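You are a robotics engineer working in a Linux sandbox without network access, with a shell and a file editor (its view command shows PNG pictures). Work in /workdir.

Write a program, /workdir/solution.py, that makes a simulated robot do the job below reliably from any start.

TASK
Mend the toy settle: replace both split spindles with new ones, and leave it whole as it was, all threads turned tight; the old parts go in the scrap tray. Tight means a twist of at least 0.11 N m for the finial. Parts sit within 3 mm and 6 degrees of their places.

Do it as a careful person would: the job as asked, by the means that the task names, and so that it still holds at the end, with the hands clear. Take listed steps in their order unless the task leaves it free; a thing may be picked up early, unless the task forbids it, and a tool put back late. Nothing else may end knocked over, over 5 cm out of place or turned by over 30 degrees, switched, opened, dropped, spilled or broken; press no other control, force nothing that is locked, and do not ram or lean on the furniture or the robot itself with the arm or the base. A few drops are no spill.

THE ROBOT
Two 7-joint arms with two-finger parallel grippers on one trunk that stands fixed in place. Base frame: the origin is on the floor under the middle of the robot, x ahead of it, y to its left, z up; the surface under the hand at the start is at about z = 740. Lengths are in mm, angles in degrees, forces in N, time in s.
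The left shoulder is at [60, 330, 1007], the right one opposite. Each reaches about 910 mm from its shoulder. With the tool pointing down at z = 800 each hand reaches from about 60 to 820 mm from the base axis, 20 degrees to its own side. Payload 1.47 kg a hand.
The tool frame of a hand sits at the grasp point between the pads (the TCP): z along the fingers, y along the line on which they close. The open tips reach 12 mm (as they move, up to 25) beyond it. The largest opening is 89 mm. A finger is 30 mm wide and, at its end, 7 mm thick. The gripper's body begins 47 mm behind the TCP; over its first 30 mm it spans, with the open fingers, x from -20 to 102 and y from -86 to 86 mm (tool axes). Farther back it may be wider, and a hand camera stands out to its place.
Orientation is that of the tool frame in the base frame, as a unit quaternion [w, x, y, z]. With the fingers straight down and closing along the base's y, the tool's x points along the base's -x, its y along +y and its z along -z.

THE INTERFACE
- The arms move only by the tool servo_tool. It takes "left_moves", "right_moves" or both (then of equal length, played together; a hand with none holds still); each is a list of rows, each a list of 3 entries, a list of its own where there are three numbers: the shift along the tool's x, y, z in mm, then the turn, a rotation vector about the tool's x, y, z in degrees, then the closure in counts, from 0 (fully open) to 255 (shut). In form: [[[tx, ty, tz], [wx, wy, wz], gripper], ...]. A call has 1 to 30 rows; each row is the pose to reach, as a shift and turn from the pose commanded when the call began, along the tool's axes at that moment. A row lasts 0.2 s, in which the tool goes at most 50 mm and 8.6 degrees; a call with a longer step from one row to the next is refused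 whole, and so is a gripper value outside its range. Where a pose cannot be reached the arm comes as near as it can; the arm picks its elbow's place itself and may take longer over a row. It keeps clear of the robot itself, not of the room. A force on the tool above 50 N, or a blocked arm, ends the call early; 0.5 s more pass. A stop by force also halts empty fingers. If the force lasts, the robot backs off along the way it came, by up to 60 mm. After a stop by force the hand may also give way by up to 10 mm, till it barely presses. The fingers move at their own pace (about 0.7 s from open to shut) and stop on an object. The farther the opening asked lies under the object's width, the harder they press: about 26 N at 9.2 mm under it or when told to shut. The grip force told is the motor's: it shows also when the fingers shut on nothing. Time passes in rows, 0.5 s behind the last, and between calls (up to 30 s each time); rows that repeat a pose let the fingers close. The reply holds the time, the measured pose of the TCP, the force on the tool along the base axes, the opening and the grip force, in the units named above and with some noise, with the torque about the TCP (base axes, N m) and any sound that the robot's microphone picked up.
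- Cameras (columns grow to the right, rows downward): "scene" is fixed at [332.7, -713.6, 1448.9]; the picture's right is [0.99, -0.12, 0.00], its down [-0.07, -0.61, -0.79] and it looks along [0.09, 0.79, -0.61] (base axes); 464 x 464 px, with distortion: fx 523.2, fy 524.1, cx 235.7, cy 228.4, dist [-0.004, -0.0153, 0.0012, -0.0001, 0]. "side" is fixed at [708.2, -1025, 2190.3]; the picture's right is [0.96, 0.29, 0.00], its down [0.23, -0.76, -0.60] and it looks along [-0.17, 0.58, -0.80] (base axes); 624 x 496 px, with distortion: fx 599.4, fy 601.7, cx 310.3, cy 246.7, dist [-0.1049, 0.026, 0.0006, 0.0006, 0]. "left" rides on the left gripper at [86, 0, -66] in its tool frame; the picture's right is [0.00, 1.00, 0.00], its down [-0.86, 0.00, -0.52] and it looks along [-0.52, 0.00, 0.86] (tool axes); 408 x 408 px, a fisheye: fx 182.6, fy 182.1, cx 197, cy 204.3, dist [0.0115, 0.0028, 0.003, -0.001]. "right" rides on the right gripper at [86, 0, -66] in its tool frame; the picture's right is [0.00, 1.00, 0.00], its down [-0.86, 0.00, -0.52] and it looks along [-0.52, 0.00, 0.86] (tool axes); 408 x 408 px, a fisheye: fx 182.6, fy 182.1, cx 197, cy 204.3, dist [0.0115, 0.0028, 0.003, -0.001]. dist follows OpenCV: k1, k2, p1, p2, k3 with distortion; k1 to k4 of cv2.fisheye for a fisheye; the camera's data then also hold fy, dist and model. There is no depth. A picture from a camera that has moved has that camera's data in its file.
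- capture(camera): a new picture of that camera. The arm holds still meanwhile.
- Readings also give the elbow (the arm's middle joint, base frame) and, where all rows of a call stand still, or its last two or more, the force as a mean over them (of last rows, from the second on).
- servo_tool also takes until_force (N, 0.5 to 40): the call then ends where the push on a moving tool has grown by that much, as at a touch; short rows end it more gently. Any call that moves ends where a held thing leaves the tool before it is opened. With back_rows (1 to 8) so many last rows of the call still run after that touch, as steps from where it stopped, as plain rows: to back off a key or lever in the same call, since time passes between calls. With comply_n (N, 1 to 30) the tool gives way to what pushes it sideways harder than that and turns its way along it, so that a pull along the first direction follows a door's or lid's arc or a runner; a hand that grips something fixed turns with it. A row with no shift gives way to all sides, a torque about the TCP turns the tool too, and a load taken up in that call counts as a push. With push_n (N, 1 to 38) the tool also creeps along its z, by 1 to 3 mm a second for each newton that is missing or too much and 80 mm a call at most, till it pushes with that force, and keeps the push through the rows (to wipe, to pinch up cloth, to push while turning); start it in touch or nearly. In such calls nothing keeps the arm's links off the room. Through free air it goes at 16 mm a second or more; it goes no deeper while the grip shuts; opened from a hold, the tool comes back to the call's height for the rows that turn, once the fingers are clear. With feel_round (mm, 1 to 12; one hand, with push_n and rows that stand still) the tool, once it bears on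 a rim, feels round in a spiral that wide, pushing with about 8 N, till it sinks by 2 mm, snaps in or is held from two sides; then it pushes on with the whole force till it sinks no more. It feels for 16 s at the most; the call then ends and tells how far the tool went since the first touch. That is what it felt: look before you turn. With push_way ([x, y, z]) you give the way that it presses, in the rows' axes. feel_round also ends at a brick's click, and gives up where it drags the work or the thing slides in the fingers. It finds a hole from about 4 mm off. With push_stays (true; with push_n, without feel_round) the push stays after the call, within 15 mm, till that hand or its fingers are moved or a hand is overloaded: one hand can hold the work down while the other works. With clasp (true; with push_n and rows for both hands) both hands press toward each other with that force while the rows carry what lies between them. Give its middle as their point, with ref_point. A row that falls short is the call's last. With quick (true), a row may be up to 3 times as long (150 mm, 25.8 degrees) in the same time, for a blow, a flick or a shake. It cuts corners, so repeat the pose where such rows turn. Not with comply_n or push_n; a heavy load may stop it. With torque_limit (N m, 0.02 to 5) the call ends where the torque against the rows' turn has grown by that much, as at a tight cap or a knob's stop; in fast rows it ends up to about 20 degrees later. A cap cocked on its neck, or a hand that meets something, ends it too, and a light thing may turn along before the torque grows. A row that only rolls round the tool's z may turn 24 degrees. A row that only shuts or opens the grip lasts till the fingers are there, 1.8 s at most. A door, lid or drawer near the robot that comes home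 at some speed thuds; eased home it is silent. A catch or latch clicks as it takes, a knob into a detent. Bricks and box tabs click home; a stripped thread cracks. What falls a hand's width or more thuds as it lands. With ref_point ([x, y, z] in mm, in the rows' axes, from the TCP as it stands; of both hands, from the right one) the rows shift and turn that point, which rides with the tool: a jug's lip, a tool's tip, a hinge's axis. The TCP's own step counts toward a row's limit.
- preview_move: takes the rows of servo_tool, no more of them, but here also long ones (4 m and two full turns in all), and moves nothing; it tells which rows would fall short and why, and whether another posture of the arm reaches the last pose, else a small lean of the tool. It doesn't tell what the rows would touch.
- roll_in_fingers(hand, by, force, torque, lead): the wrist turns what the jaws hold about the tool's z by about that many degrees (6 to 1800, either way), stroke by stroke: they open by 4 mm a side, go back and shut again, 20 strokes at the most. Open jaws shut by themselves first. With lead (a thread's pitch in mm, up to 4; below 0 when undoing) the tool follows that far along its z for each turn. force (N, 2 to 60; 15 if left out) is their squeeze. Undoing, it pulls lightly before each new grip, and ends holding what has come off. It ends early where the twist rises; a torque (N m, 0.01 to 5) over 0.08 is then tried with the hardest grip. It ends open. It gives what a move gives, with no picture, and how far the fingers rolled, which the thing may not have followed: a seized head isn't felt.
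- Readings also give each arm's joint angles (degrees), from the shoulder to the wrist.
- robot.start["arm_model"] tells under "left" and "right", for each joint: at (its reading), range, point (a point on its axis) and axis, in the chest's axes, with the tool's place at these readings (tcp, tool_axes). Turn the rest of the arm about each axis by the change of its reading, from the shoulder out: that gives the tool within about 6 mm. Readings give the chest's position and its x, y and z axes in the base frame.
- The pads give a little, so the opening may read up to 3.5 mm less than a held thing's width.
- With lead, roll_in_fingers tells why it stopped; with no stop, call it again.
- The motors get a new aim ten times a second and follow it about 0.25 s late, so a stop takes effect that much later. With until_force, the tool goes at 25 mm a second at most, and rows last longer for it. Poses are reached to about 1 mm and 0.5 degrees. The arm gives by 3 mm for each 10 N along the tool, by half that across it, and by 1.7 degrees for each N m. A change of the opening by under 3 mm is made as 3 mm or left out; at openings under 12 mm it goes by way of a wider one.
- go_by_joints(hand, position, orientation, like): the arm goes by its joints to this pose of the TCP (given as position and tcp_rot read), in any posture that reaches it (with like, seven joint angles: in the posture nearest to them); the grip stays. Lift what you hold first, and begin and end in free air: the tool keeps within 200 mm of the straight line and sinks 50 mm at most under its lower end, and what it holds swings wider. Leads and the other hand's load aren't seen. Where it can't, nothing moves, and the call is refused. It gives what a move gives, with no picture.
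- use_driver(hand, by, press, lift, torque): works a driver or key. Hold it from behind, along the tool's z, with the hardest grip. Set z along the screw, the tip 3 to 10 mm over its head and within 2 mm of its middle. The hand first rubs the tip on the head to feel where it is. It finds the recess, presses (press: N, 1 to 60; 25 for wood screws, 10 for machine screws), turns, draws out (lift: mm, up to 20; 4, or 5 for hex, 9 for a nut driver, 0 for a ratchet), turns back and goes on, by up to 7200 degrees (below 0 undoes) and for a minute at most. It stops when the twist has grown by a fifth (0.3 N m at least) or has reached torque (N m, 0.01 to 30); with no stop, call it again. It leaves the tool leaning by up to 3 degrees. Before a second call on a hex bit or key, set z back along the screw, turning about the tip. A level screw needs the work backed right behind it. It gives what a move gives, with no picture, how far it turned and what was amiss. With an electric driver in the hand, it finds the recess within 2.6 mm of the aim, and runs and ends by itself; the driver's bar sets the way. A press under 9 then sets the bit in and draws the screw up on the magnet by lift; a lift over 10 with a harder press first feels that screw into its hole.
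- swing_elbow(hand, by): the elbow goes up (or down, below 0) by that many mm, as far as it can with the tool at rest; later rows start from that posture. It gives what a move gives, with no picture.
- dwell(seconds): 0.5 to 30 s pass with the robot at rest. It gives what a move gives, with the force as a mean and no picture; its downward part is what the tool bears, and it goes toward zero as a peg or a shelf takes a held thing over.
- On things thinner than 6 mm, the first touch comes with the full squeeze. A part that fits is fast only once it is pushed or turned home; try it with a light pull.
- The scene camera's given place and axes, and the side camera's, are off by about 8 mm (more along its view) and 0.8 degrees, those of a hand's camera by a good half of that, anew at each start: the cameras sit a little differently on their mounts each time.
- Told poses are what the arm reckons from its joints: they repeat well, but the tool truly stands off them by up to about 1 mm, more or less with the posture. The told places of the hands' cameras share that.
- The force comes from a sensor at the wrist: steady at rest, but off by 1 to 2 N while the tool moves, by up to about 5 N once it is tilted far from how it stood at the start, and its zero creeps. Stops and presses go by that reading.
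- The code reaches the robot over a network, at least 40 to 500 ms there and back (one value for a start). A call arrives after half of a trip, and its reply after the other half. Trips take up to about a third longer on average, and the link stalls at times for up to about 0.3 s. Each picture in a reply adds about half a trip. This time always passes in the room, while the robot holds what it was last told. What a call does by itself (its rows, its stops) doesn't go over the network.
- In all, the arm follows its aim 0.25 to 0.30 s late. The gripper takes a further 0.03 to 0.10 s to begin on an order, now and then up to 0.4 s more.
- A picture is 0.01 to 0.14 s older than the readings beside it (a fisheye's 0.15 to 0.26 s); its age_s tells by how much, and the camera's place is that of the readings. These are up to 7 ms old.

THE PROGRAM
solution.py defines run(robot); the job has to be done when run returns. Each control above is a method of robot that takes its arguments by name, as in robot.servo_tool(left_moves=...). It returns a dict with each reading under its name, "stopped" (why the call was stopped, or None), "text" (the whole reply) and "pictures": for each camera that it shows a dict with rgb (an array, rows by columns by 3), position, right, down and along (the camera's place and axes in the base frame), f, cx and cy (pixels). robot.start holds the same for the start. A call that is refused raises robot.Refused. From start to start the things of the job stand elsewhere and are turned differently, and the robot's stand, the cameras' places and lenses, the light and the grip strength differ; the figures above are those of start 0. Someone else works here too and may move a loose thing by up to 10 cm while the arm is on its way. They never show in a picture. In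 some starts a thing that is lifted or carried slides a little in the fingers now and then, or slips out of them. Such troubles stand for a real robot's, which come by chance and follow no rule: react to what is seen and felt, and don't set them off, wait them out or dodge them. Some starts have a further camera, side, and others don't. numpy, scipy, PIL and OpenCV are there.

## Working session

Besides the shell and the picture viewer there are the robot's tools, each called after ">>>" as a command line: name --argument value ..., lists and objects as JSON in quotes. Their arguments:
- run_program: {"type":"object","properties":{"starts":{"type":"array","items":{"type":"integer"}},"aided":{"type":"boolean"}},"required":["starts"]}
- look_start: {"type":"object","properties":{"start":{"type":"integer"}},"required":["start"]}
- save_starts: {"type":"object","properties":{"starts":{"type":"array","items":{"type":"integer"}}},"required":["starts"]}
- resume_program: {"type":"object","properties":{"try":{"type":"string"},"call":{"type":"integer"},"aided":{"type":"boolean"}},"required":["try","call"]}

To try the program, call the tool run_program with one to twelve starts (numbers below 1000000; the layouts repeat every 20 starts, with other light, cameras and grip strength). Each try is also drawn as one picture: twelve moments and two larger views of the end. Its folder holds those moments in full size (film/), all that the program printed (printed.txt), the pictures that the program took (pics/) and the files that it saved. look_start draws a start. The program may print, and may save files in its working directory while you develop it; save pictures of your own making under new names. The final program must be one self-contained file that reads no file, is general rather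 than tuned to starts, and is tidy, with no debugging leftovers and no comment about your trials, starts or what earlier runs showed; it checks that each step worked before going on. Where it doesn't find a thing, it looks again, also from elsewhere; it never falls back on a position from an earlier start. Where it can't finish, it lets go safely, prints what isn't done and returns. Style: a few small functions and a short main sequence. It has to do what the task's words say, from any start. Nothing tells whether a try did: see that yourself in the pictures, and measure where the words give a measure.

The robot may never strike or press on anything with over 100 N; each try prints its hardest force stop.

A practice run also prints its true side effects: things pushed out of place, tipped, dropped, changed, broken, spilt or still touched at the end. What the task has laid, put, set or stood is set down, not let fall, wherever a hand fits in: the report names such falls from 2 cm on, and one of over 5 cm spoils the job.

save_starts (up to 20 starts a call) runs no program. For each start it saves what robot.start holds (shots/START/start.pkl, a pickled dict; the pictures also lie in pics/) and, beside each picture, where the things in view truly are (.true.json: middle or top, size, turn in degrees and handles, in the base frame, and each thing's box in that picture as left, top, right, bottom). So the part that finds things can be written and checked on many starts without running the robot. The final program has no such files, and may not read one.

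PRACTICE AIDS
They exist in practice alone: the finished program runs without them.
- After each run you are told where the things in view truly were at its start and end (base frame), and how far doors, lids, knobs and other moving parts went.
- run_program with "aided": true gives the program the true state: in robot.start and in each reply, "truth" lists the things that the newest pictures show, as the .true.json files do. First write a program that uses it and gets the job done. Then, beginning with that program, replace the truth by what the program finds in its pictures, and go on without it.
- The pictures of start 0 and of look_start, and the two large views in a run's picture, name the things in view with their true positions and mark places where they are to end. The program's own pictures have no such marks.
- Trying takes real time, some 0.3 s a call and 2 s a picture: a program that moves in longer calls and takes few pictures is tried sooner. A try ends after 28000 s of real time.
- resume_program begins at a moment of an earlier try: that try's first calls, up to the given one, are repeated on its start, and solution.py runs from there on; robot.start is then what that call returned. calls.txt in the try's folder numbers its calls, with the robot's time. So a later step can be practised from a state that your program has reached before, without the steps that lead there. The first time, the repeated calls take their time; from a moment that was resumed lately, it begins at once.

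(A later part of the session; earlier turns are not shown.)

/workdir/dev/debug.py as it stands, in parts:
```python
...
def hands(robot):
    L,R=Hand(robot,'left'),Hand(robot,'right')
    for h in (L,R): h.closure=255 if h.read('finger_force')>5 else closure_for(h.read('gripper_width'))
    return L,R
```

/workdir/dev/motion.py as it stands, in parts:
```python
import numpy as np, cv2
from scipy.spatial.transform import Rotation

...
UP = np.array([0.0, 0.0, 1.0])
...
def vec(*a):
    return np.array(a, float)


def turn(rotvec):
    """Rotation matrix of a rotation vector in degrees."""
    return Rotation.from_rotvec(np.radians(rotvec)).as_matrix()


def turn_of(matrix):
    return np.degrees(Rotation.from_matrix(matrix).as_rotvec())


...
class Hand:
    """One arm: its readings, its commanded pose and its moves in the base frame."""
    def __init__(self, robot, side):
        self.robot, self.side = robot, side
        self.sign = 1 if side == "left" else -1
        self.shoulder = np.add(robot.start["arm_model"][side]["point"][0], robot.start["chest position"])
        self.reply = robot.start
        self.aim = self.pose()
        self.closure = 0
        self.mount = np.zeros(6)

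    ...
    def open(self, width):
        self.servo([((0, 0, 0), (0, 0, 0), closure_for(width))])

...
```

View /workdir/v/a.png

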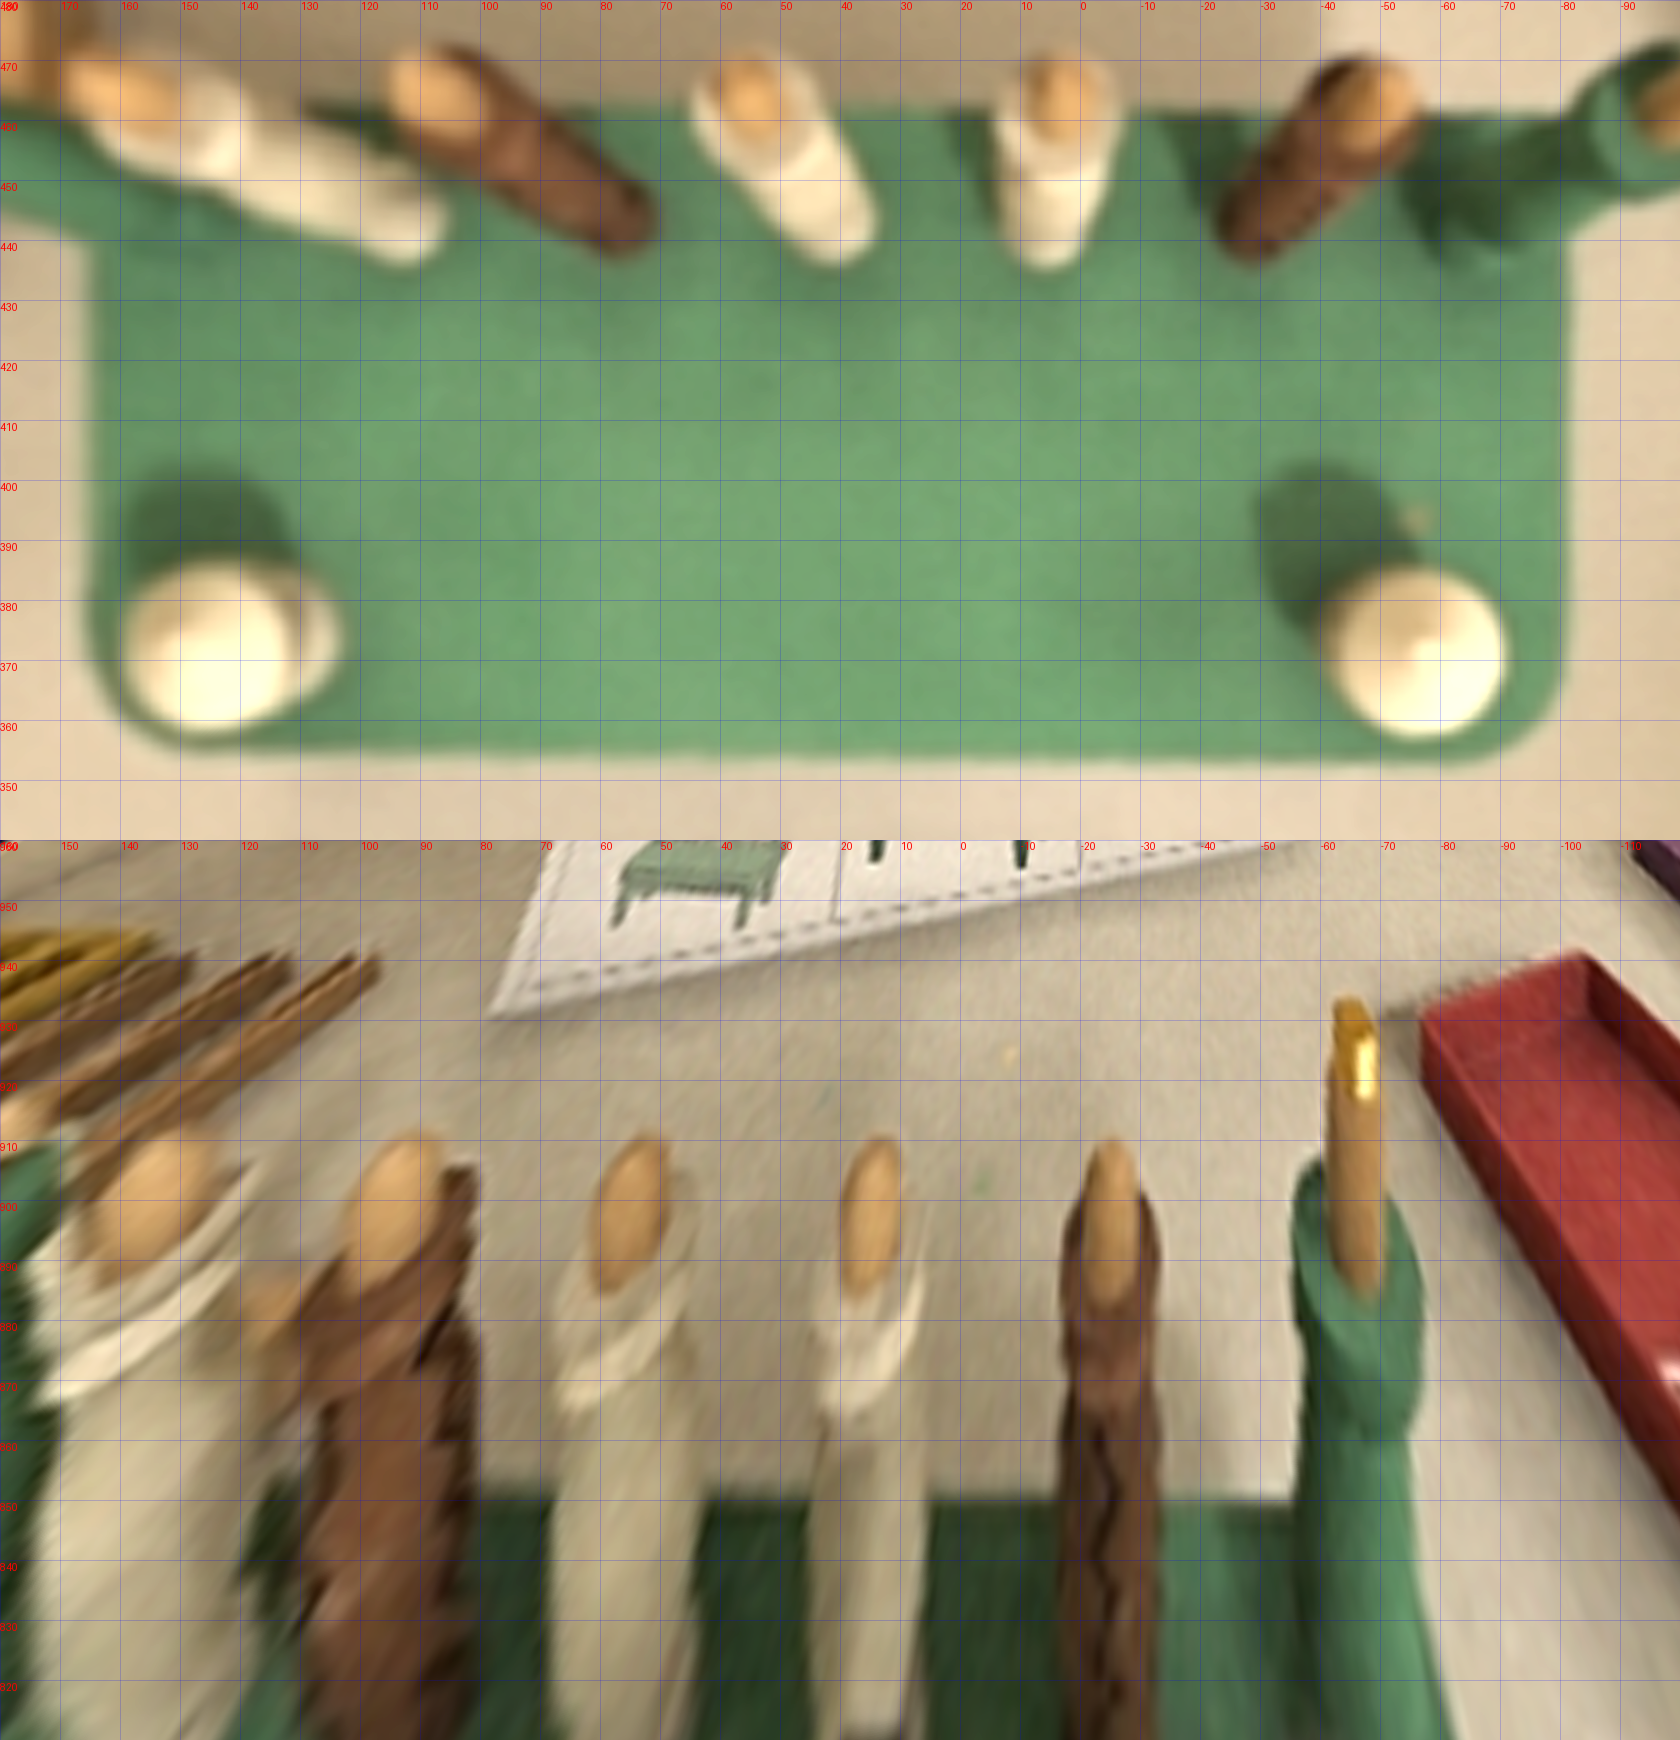

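```bash
cd /workdir/dev; cat > vision.py <<'EOF'


# ---------------------------------------------------------------- shapes

class Prism:
    """An upright block with rounded corners (front radius, back radius); top may be a function of y."""

    def __init__(self, paint, depth, length, radii, bottom, top, at=(0, 0, 0)):
        self.paint, self.at, self.bottom = paint, vec(*at), bottom
        ring = []
        for quarter, (sx, sy) in enumerate(((1, 1), (-1, 1), (-1, -1), (1, -1))):
            radius = radii[sx > 0]
            for angle in np.radians(quarter * 90 + np.linspace(0, 90, 7)):
                ring.append((sx * (depth / 2 - radius) + radius * np.cos(angle),
                             sy * (length / 2 - radius) + radius * np.sin(angle)))
        ring = np.array(ring + ring[:1])
        run = np.r_[0, np.cumsum(np.linalg.norm(np.diff(ring, axis=0), axis=1))]
        marks = np.arange(1, run[-1] - 1, 2.0)

        def rim(s):
            x, y = np.interp(s, run, ring[:, 0]), np.interp(s, run, ring[:, 1])
            return np.c_[x, y, top(y) if callable(top) else np.full(len(s), top)]

        self.rim, self.along = rim(marks), unit(rim(marks + 0.3) - rim(marks - 0.3))

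    def outline(self, eye):
        """Silhouette points and their outward normals, as seen from an eye above."""
        points, along = self.rim.copy(), self.along.copy()
        facing = np.sum(np.cross(along, UP) * (eye - points), axis=1) > 0
        points[facing, 2], along[facing, 2] = self.bottom, 0
        return points, unit(np.cross(along, eye - points))


class Lathe:
    """A turned part, from its profile of (height, radius)."""

    def __init__(self, paint, profile, at=(0, 0, 0)):
        self.paint, self.at = paint, vec(*at)
        self.profile = np.array(profile, float)
        run = np.r_[0, np.cumsum(np.linalg.norm(np.diff(self.profile, axis=0), axis=1))]
        marks = np.arange(0, run[-1], 0.02)
        z, r = (gaussian_filter1d(np.interp(marks, run, self.profile[:, i]), 15) for i in (0, 1))
        self.z, self.r, self.slope = z, r, unit(np.c_[np.gradient(z), -np.gradient(r)])

    def outline(self, eye):
        away, towards = np.hypot(eye[0], eye[1]) + 1e-6, np.arctan2(eye[1], eye[0])
        cosine = (self.slope[:, 0] * self.r - self.slope[:, 1] * (eye[2] - self.z)) / (self.slope[:, 0] * away + 1e-9)
        keep = np.flatnonzero(np.abs(cosine) < 1)
        if len(keep) == 0:
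            return np.zeros((0, 3)), np.zeros((0, 3))
        side = np.arccos(cosine[keep])
        run = np.r_[0, np.cumsum(np.hypot(np.diff(self.z[keep]), np.diff(side) * self.r[keep][1:]))]
        picks = np.unique(run.astype(int), return_index=True)[1]
        keep, angle = np.tile(keep[picks], 2), np.r_[towards + side[picks], towards - side[picks]]
        radial = np.c_[np.cos(angle), np.sin(angle), 0 * angle]
        points = radial * self.r[keep, None] + UP * self.z[keep, None]
        normals = radial * self.slope[keep, :1] + UP * self.slope[keep, 1:]
        ray = points[:, None] + unit(eye - points)[:, None] * np.linspace(-90, 90, 121)[:, None]
        body = np.interp(ray[..., 2], self.profile[:, 0], self.profile[:, 1], left=0, right=0)
        clear = np.all(np.hypot(ray[..., 0], ray[..., 1]) > body - 0.3, axis=1)
        return points[clear], normals[clear]


def unit(a):
    return a / (np.linalg.norm(a, axis=-1, keepdims=True) + 1e-12)


def rail_top(y):
    return 26 + 7 * (1 + np.cos(np.pi * np.clip(y / 88, -1, 1)))


TABLE = 740.0
SEAT_TOP, RAIL_FOOT, FINIAL_FOOT, STUD_TOP = 88.0, 168.0, 194.0, 203.0
BACK, POST, HOLES = 36.0, 108.0, (-72.0, -36.0, 0.0, 36.0, 72.0)
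TENON, SPINDLE_LENGTH = 15.0, 109.0
SEAT = [Prism("green", 110, 250, (20, 6), 68, SEAT_TOP)]
RAIL = [Prism("green", 24, 250, (0.1, 0.1), 0, rail_top)]
SETTLE = SEAT + [Prism("green", 24, 250, (0.1, 0.1), 0, rail_top, at=(BACK, 0, RAIL_FOOT))]
BLOCK = [Prism("wood", 56, 110, (2, 2), 0, 26)]
TRAY = [Prism("red", 160, 100, (4, 4), 0, 30)]
HALF_SPINDLE = [(0, 0), (0.01, 2), (5, 4), (15, 4), (15.01, 7), (17, 7), (21, 5), (24.5, 6.5), (28, 5), (40, 6.6), (48, 7.3)]
SPINDLE = [Lathe("cream", HALF_SPINDLE + [(54.5, 7.45)] + [(SPINDLE_LENGTH - z, r) for z, r in HALF_SPINDLE[::-1]])]
FINIAL = [Lathe("cream", [(0, 0), (0.01, 10.3), (3, 10.3), (6, 7.5), (9, 7.5), (13, 12.4), (24, 12.4), (28, 7), (32, 0)])]


# ---------------------------------------------------------------- pictures

class View:
    """One picture of a hand's camera, with its colours told relative to the table's."""

    def __init__(self, hand, picture):
        self.hand, self.picture = hand, picture
        self.tool = hand.pose()
        rgb = picture["rgb"].astype(np.float32)
        self.rgb = rgb / table_colour(rgb)
        smooth = cv2.GaussianBlur(self.rgb, (0, 0), 0.7) + 0.02
        red, blue = np.log(smooth[..., 0] / smooth[..., 1]), np.log(smooth[..., 2] / smooth[..., 1])
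        light = smooth.mean(axis=2)
        self.paints = {name: mask.astype(np.float32) for name, mask in {
            "green": (red < -0.2) & (blue < -0.04) & (blue > 1.3 * red) & (light > 0.12),
            "red": (red > 0.55) & (blue > -0.3) & (light > 0.1),
            "wood": (red > 0.11) & (red < 0.5) & (blue < -0.2) & (blue > -0.7) & (light > 0.3),
            "brown": (red > 0.22) & (blue < -0.12) & (light > 0.1) & (light < 0.62),
            "cream": (red > -0.17) & (red < 0.16) & (blue > -0.4) & (light > 0.36),
            "dark": light < 0.12}.items()}

    def frame(self):
        p = self.picture
        axes = np.array([p["right"], p["down"], p["along"]], float).T
        return vec(*p["position"]) + axes @ self.hand.mount[:3], axes @ turn(self.hand.mount[3:])

    def pixels(self, points):
        p, (eye, axes) = self.picture, self.frame()
        x, y, z = np.moveaxis((points - eye) @ axes, -1, 0)
        radius = np.hypot(x, y) + 1e-9
        angle = np.arctan2(radius, z)
        scale = angle * np.polyval([*p["dist"][3::-1], 1], angle ** 2) / radius
        scale = np.where(angle < np.radians(62), scale, 1e6)
        return (p["cx"] + p["f"] * x * scale).astype(np.float32), (p["cy"] + p["fy"] * y * scale).astype(np.float32)

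    def sample(self, image, points):
        """The image's values at a 2-d array of points in the room; NaN outside the picture."""
        return cv2.remap(image, *self.pixels(points), cv2.INTER_LINEAR, borderValue=(np.nan,) * 3)

    def edges(self, paint, points, normals, reach):
        """For each silhouette point: how many pixels outward the paint's edge lies, and how clear it is."""
        steps = np.arange(-reach - 2, reach + 2.1, 0.5)
        pixel = np.linalg.norm(points - self.frame()[0], axis=1) / self.picture["f"]
        lines = points[:, None] + (normals * pixel[:, None])[:, None] * steps[:, None]
        rgb, painted = self.sample(self.rgb, lines), self.sample(self.paints[paint], lines)
        seen = ~np.isnan(painted).any(axis=1)
        rgb, painted = gaussian_filter1d(np.nan_to_num(rgb), 1.2, axis=1), np.nan_to_num(painted)
        slope = rgb[:, 5:-3] - rgb[:, 3:-5]
        level = slope.mean(axis=2)
        strength = np.sqrt(level ** 2 + 6 * np.sum((slope - level[..., None]) ** 2, axis=2))
        fitting = painted[:, :-8] * (1 - painted[:, 8:]) * seen[:, None]
        peak = np.zeros_like(strength)
        peak[:, 1:-1] = (strength[:, 1:-1] >= strength[:, :-2]) & (strength[:, 1:-1] > strength[:, 2:])
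        score = peak * fitting * np.minimum(strength / 0.08, 1) * (1 - 0.3 * np.abs(steps[4:-4]) / reach)
        rows, best = np.arange(len(points)), np.clip(score.argmax(axis=1), 1, score.shape[1] - 2)
        before, at, after = (strength[rows, best + i] for i in (-1, 0, 1))
        offset = steps[4:-4][best] + 0.25 * np.clip((before - after) / (before - 2 * at + after - 1e-9), -1, 1)
        return offset, score[rows, best] > 0.4, seen


def table_colour(rgb):
    """The commonest bright and nearly grey colour in the upper part of a hand's picture."""
    pixels = cv2.blur(rgb, (3, 3))[:280:3, ::3].reshape(-1, 3) + 1
    tint = np.log(pixels[:, [0, 2]] / pixels[:, 1:2])
    chosen = (pixels[:, 1] > 70) & (pixels.max(axis=1) < 252) & (np.abs(tint - (0.05, -0.13)).max(axis=1) < 0.2)
    if chosen.sum() < 100:
        return vec(200, 190, 165).astype(np.float32)
    for width in (0.1, 0.05):
        chosen &= np.abs(tint - np.median(tint[chosen], axis=0)).max(axis=1) < width
    light = np.percentile(pixels[chosen, 1], 70)
    red, blue = np.exp(np.median(tint[chosen], axis=0))
    return (light * vec(red, 1, blue)).astype(np.float32)


def equations(view, shape, pose, reach):
    """Edge offsets in pixels, and how a move of the body or of the camera would change the silhouette."""
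    (place, axes), (eye, camera) = pose, view.frame()
    rows, count = [], 0
    for part in shape:
        points, normals = part.outline(axes.T @ (eye - place) - part.at)
        if len(points) == 0:
            continue
        points = points + part.at
        room, outward = place + points @ axes.T, normals @ axes.T
        offset, found, seen = view.edges(part.paint, room, outward, reach)
        gain = view.picture["f"] / np.linalg.norm(room - eye, axis=1, keepdims=True)
        ray, across = (room - eye) @ camera, outward @ camera
        rows.append(np.c_[offset, gain * normals, gain * np.radians(np.cross(points, normals)),
                          -gain * across, gain * np.radians(np.cross(across, ray))][found])
        count += seen.sum()
    return (np.vstack(rows) if rows else np.zeros((0, 13))), count


def fit(shape, pose, views, slack, reaches=(7, 5, 3, 2, 2), calibrate=False):
    """Lays a shape's silhouette on the pictures' edges.

    slack is the expected error of the pose: shifts and turns along the body's axes, 0 for what is known.
    Returns the pose and the share of the silhouette that the pictures bear out.
    """
    moved, share = np.zeros(6), 0.0
    hand = views[0].hand
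    spread = np.r_[slack, vec(4, 4, 4, 0.5, 0.5, 0.5) * calibrate] + 1e-6
    for reach in reaches:
        found = [equations(view, shape, pose, reach) for view in views]
        rows = np.vstack([f[0] for f in found])
        if len(rows) < 8:
            return pose, 0.0
        offset, slopes, left = rows[:, 0], rows[:, 1:] * spread, rows[:, 0]
        prior = np.r_[moved, hand.mount * calibrate] / spread
        for scale in reach * vec(1, 0.6, 0.4, 0.25, 0.2):
            weighted = slopes.T / (1 + (left / scale) ** 2) ** 2
            change = np.linalg.solve(weighted @ slopes + np.eye(12), weighted @ offset - prior)
            left = offset - slopes @ change
        change *= spread
        moved += change[:6]
        hand.mount = hand.mount + change[6:]
        pose = pose[0] + pose[1] @ change[:3], pose[1] @ turn(change[3:6])
        share = np.sum(np.abs(left) < 0.8) / max(sum(f[1] for f in found), 1)
    return pose, share


def candidates(view, paint, height, size, around, span, yaws, count=4):
    """Poses on the table where a rectangle of this paint, size and height shows in the picture."""
    cell = 3.0
    grid = np.arange(-span - max(size) / 2 - 15, span + max(size) / 2 + 15, cell)
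    x, y = np.meshgrid(around[0] + grid, around[1] + grid, indexing="ij")
    plan = np.nan_to_num(view.sample(view.paints[paint], np.dstack([x, y, 0 * x + TABLE + height])))
    half = int((np.hypot(*size) / 2 + 15) / cell)
    u, v = np.mgrid[-half:half + 1, -half:half + 1] * cell
    scores = []
    for yaw in yaws:
        local = np.dstack([u, v, 0 * u]) @ turn([0, 0, yaw])
        beyond = np.max(np.abs(local[..., :2]) - np.divide(size, 2), axis=2)
        inside, ring = beyond < -1, (beyond > 3) & (beyond < 15)
        scores.append(cv2.filter2D(plan, -1, inside / inside.sum() - 0.7 * ring / ring.sum(),
                                   borderType=cv2.BORDER_CONSTANT))
    best, which = np.max(scores, axis=0), np.argmax(scores, axis=0)
    poses = []
    for _ in range(count):
        i = np.unravel_index(best.argmax(), best.shape)
        if best[i] < 0.3:
            break
        poses.append((vec(x[i], y[i], TABLE), turn([0, 0, yaws[which[i]]])))
        best[np.hypot(x - x[i], y - y[i]) < 25] = 0
    return poses
EOF
sed -i 's/^from scipy.spatial.transform import Rotation/from scipy.ndimage import gaussian_filter1d\nfrom scipy.spatial.transform import Rotation/' motion.py
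cat > vt.py <<'EOF'
import pickle,glob,json,time
from PIL import Image, ImageDraw
exec(open('motion.py').read()+open('vision.py').read())
np.set_printoptions(precision=2,suppress=True,linewidth=200)
def load(f): return pickle.load(open(f,'rb'))
class FH:
    def __init__(s,side): s.side=side; s.mount=np.zeros(6); s.reply=None
    read=Hand.read; pose=Hand.pose
def view(f,hands):
    d=load(f); h=hands[d.get('cam','left')]; h.reply=d['read']; v=View(h,d['pic']); v.truth=d['truth']; v.name=f; return v
def overlay(v,items,S=3,crop=None,reach=2):
    im=Image.fromarray(v.picture['rgb']).resize((408*S,408*S),Image.BICUBIC); d=ImageDraw.Draw(im)
    eye=v.frame()[0]
    for shape,(p,A) in items:
        for part in shape:
            pts,n=part.outline(A.T@(eye-p)-part.at)
            if not len(pts): continue
            room=p+(pts+part.at)@A.T; off,found,seen=v.edges(part.paint,room,n@A.T,reach)
            u,w=v.pixels(room)
            for a,b,o,f in zip(u,w,off,found):
                if abs(a)<1000 and abs(b)<1000:
                    c=(255,0,255) if not f else (0,0,255) if abs(o)<0.35 else (255,0,0) if o>0 else (0,255,255)
                    x,y=(a+.5)*S-.5,(b+.5)*S-.5; d.rectangle([x-.6,y-.6,x+.6,y+.6],fill=c)
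    if crop: im=im.crop([c*S for c in crop])
    ImageDraw.Draw(im).text((3,3),getattr(v,'name','')[-34:],fill=(255,255,0))
    return im
def sheet(ims,cols,out='../v/a.png'):
    w=max(i.size[0] for i in ims);h=max(i.size[1] for i in ims); W=Image.new('RGB',(cols*w,((len(ims)+cols-1)//cols)*h))
    for i,im in enumerate(ims): W.paste(im,((i%cols)*w,(i//cols)*h))
    W.save(out)
def pp(pose): return np.r_[pose[0],turn_of(pose[1])]
FLAT=(30,30,0,0,0,10)
EOF
cat > t1.py <<'EOF'
from vt import *
H={'left':FH('left'),'right':FH('right')}
V=[view(f,H) for f in sorted(glob.glob('../runs/002_start0/snap*'))[:5]]
pose=(vec(410,40,740),np.eye(3))
t=time.time()
for i in range(2):
    pose,sh=fit(SETTLE,pose,V,FLAT,calibrate=True); print(pp(pose),sh,H['left'].mount,time.time()-t)
for v in V: q,s=fit(SETTLE,pose,[v],FLAT); print(pp(q),s)
sheet([overlay(v,[(SETTLE,pose)],crop=(0,60,340,340)) for v in (V[0],V[1],V[3],V[4])],2)
EOF
python3 t1.py
```

```text
[411.29  40.92 740.     0.     0.    -0.67] 0.566383257030739 [ 1.14  2.51  0.1   0.21 -0.4   0.05] 0.06978559494018555
[411.29  40.93 740.     0.     0.    -0.67] 0.566383257030739 [ 1.16  2.51  0.1   0.21 -0.4   0.05] 0.1411581039428711
[411.1   39.33 740.     0.    -0.    -0.54] 0.5024154589371981
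[411.65  40.77 740.     0.     0.    -0.48] 0.6731078904991948
[411.41  40.49 740.     0.     0.    -0.95] 0.6827697262479872
[411.19  41.76 740.     0.     0.    -1.03] 0.47020933977455714
[410.98  41.12 740.     0.     0.    -0.8 ] 0.5427574171029669
```

View /workdir/v/a.png

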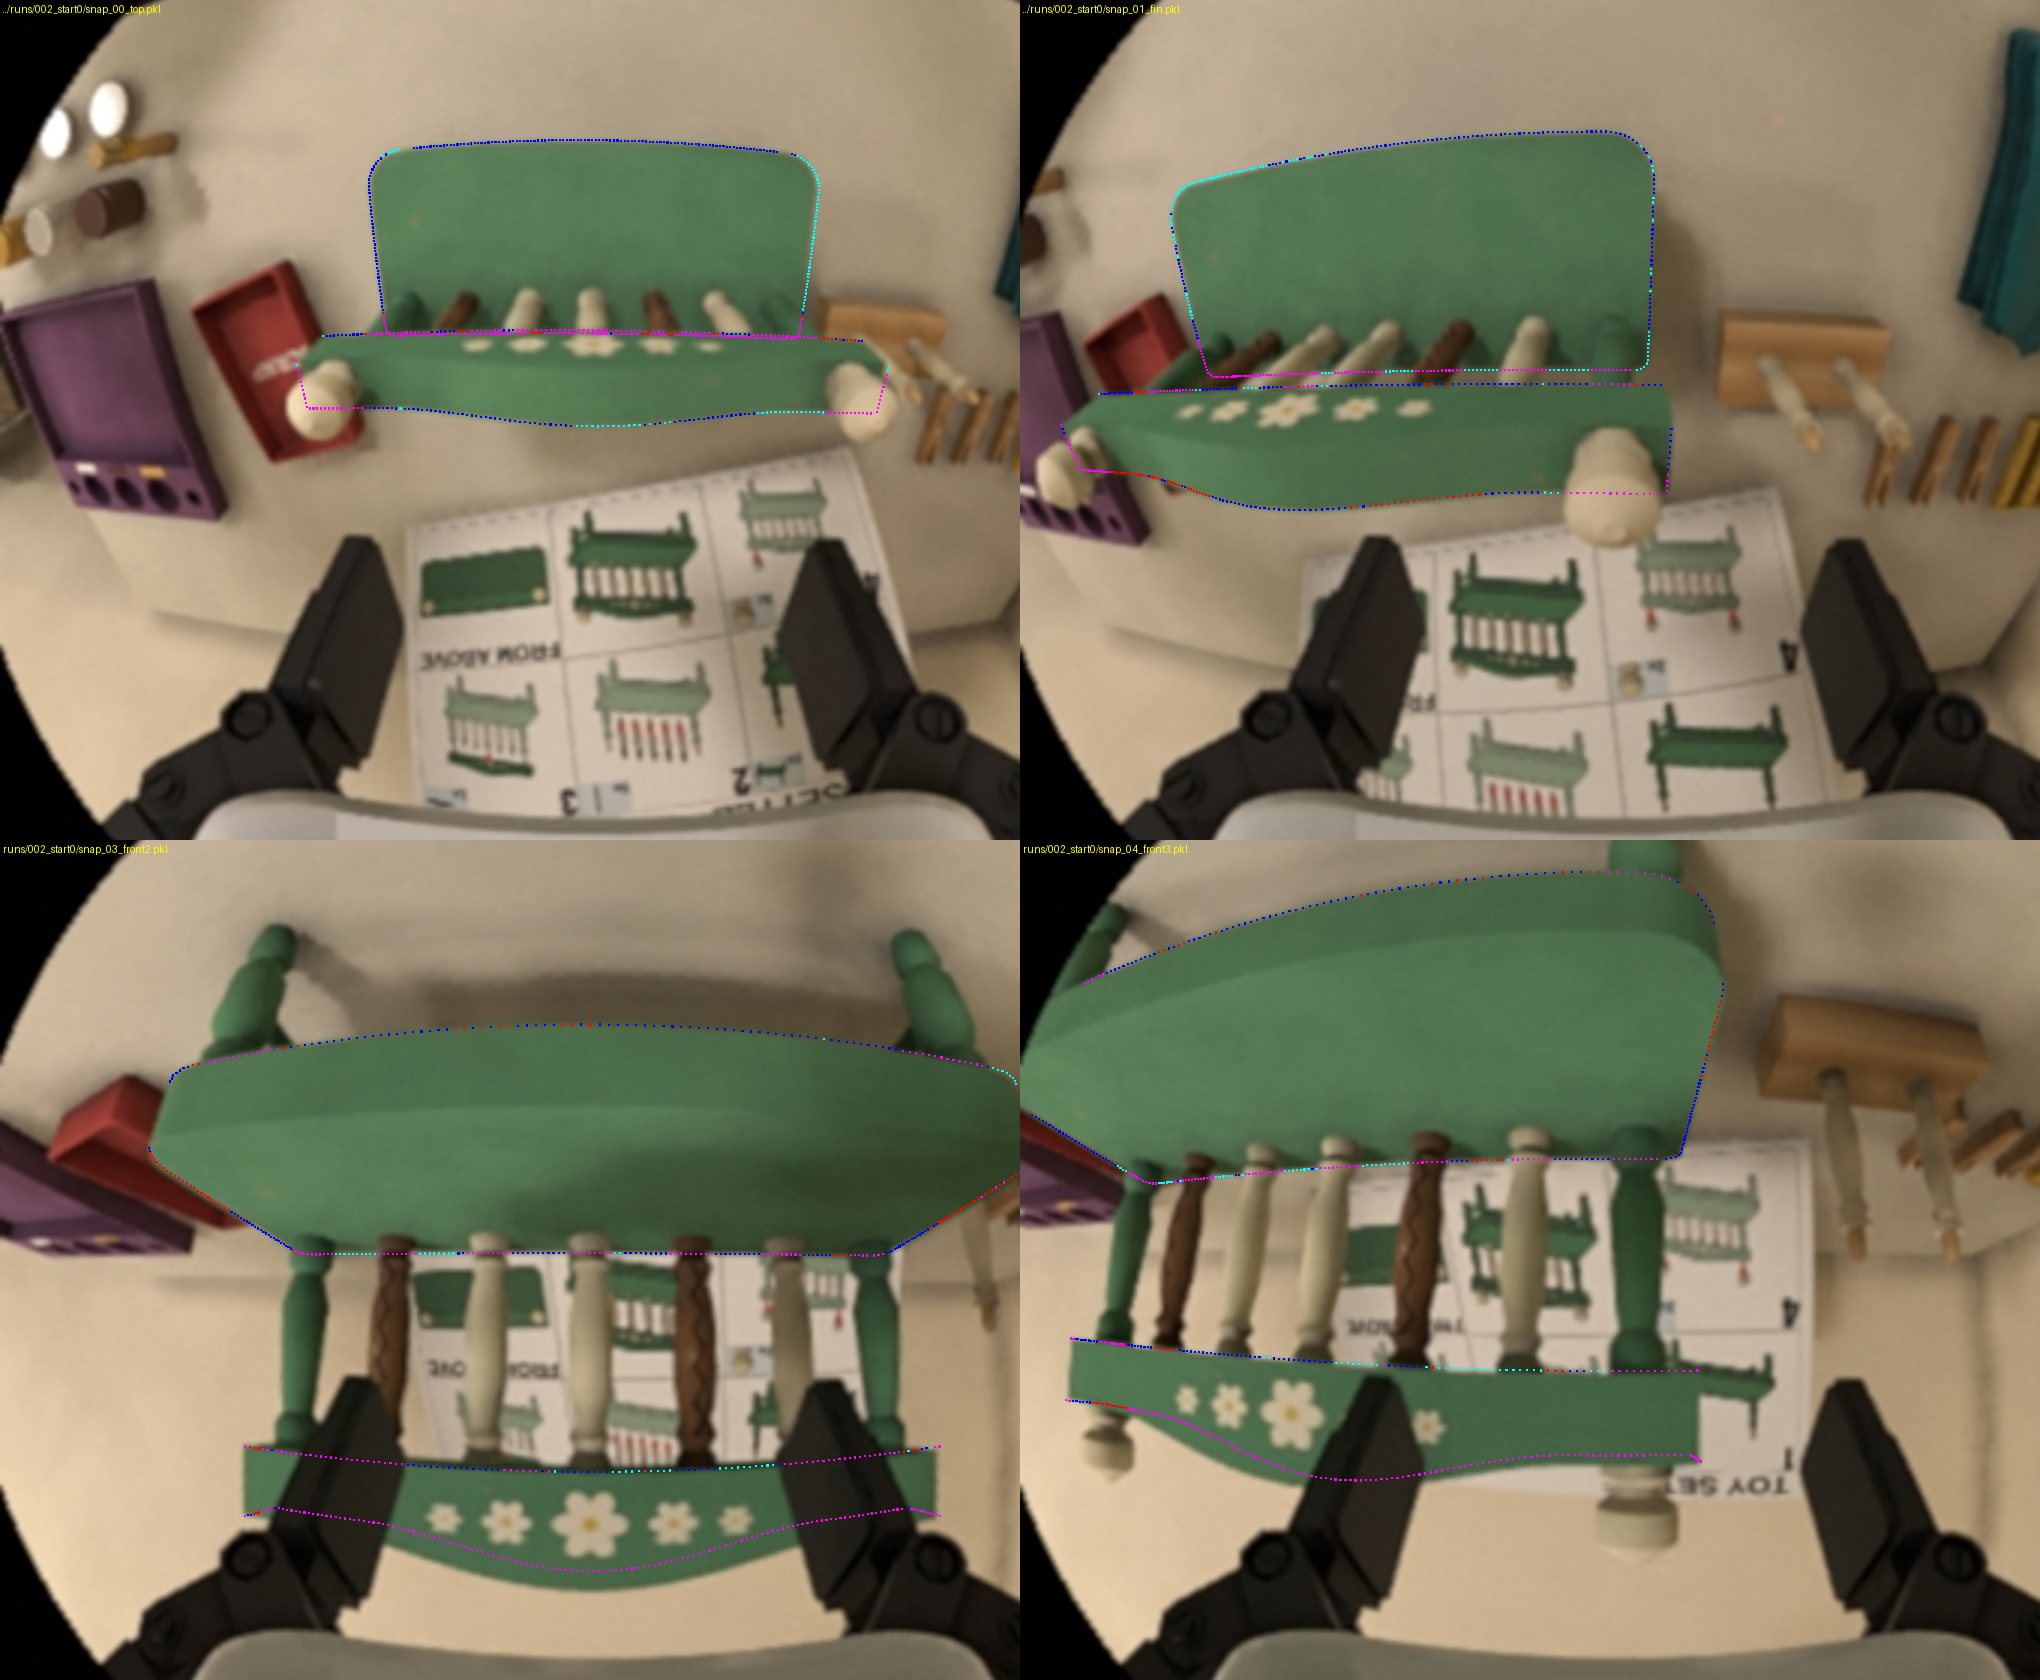

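```bash
cd /workdir; ls; ls dev runs; cat dev/motion.py
```

```text
dev
pics
runs
shots
solution.py
start0
v
dev:
cam.py
debug.py
e1.py
e2.py
e3.py
e4.py
e5.py
kin.py
lib0.py
lib1.py
mont.py
motion.py
st1.py
t1.py
vision.py
vt.py

runs:
002_start0
003_start0
004_start0
005_start0
006_start0
007_start0
import numpy as np, cv2
from scipy.ndimage import gaussian_filter1d
from scipy.spatial.transform import Rotation

DOWN = np.diag([-1.0, 1.0, -1.0])
UP = np.array([0.0, 0.0, 1.0])
SHUT = 255


class Trouble(Exception):
    """A step did not work out."""


def vec(*a):
    return np.array(a, float)


def turn(rotvec):
    """Rotation matrix of a rotation vector in degrees."""
    return Rotation.from_rotvec(np.radians(rotvec)).as_matrix()


def turn_of(matrix):
    return np.degrees(Rotation.from_matrix(matrix).as_rotvec())


def heading(matrix):
    return np.degrees(np.arctan2(matrix[1, 0], matrix[0, 0]))


def wrap(angle, period=360.0):
    return (angle + period / 2) % period - period / 2


def attitude(yaw, pitch=0.0):
    """Fingers down; at yaw 0 the camera is on the robot's side; pitch leans the fingers away from it."""
    return turn([0, 0, yaw]) @ turn([0, -pitch, 0]) @ DOWN


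def lean_and_yaw(matrix):
    axis = np.cross(-UP, matrix[:, 2])
    size = np.linalg.norm(axis)
    lean = axis / (size + 1e-12) * np.degrees(np.arctan2(size, -matrix[2, 2]))
    return lean, heading(turn(-lean) @ matrix @ DOWN)


class Hand:
    """One arm: its readings, its commanded pose and its moves in the base frame."""

    def __init__(self, robot, side):
        self.robot, self.side = robot, side
        self.sign = 1 if side == "left" else -1
        self.shoulder = np.add(robot.start["arm_model"][side]["point"][0], robot.start["chest position"])
        self.reply = robot.start
        self.aim = self.pose()
        self.closure = 0
        self.mount = np.zeros(6)

    def read(self, name):
        return self.reply[f"{self.side}_{name}"]

    def pose(self):
        w, x, y, z = self.read("tcp_rot")
        return vec(*self.read("position")), Rotation.from_quat([x, y, z, w]).as_matrix()

    def yaw(self):
        """The tool's yaw, counted through the wrist's whole range."""
        j = self.read("joint angles")
        rough = j[6] + 180 - j[0] - j[2] * np.cos(np.radians(j[1])) + j[4] * np.cos(np.radians(j[5]))
        return self.sign * rough + wrap(lean_and_yaw(self.aim[1])[1] - self.sign * rough)

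    def bearing(self, point):
        return np.degrees(np.arctan2(point[1] - self.shoulder[1], point[0] - self.shoulder[0]))

    def servo(self, rows, **options):
        """Plays rows of (shift, turn[, closure]); returns why it stopped, or None."""
        rows = [[[float(v) for v in r[0]], [float(v) for v in r[1]], int(r[2] if len(r) > 2 else self.closure)]
                for r in rows]
        self.reply = self.robot.servo_tool(**{f"{self.side}_moves": rows}, **options)
        self.closure = rows[-1][2]
        place, axes = self.aim
        place, axes = place + axes @ rows[-1][0], axes @ turn(rows[-1][1])
        now, now_axes = self.pose()
        miss = turn_of(axes.T @ now_axes)
        if self.reply["stopped"] or "push_n" in options or np.linalg.norm(now - place) > 3 or np.linalg.norm(miss) > 2:
            self.aim = now, now_axes
        else:
            self.aim = (place + now) / 2, axes @ turn(miss / 2)
        return self.reply["stopped"]

    def command(self, name, **arguments):
        self.reply = getattr(self.robot, name)(hand=self.side, **arguments)
        self.aim = self.pose()
        return self.reply["stopped"]

    def roll(self, angle):
        count = int(np.ceil(abs(angle) / 23.5))
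        return self.servo([((0, 0, 0), (0, 0, angle * i / count)) for i in range(1, count + 1)])

    def rows_to(self, place, axes, step):
        start, start_axes = self.aim
        shift, change = start_axes.T @ (place - start), turn_of(start_axes.T @ axes)
        count = int(np.ceil(max(np.linalg.norm(shift) / step, np.linalg.norm(change) / 8, 1)))
        count = min(count, 30)
        return [(shift * i / count, change * i / count) for i in range(1, count + 1)]

    def go(self, place, axes=None, step=45, within=3.0):
        """Goes straight to a pose, rolling the way that the wrist's range allows, and checks the arrival."""
        place = vec(*place)
        axes = self.aim[1] if axes is None else axes
        bearing = self.bearing(place)
        spin = bearing + self.sign * (self.sign * (lean_and_yaw(axes)[1] - bearing) % 360) - self.yaw()
        stopped = self.roll(-spin) if abs(spin) > 25 else None
        for attempt in range(4):
            stopped = stopped or self.servo(self.rows_to(place, axes, step))
            if stopped:
                raise Trouble(f"the {self.side} hand was stopped on its way: {stopped}")
            now, now_axes = self.pose()
            miss, skew = np.linalg.norm(now - place), np.linalg.norm(turn_of(now_axes.T @ axes))
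            if miss < within and skew < max(within * 0.7, 0.45):
                return
        if miss > 3 or skew > 2:
            raise Trouble(f"the {self.side} hand did not reach {np.round(place)}")

    def shift(self, by, **options):
        self.go(self.aim[0] + by, **options)

    def touch(self, by, force=3.0, step=2.0):
        """Moves by this much at most; True if it met something."""
        return bool(self.servo(self.rows_to(self.aim[0] + by, self.aim[1], step), until_force=force))

    def open(self, width):
        self.servo([((0, 0, 0), (0, 0, 0), closure_for(width))])

    def shut(self):
        self.servo([((0, 0, 0), (0, 0, 0), SHUT)] * 2)
        return self.read("gripper_width")


def closure_for(width):
    return int(np.clip(round((88.9 - width) / 0.3486), 0, SHUT))
```

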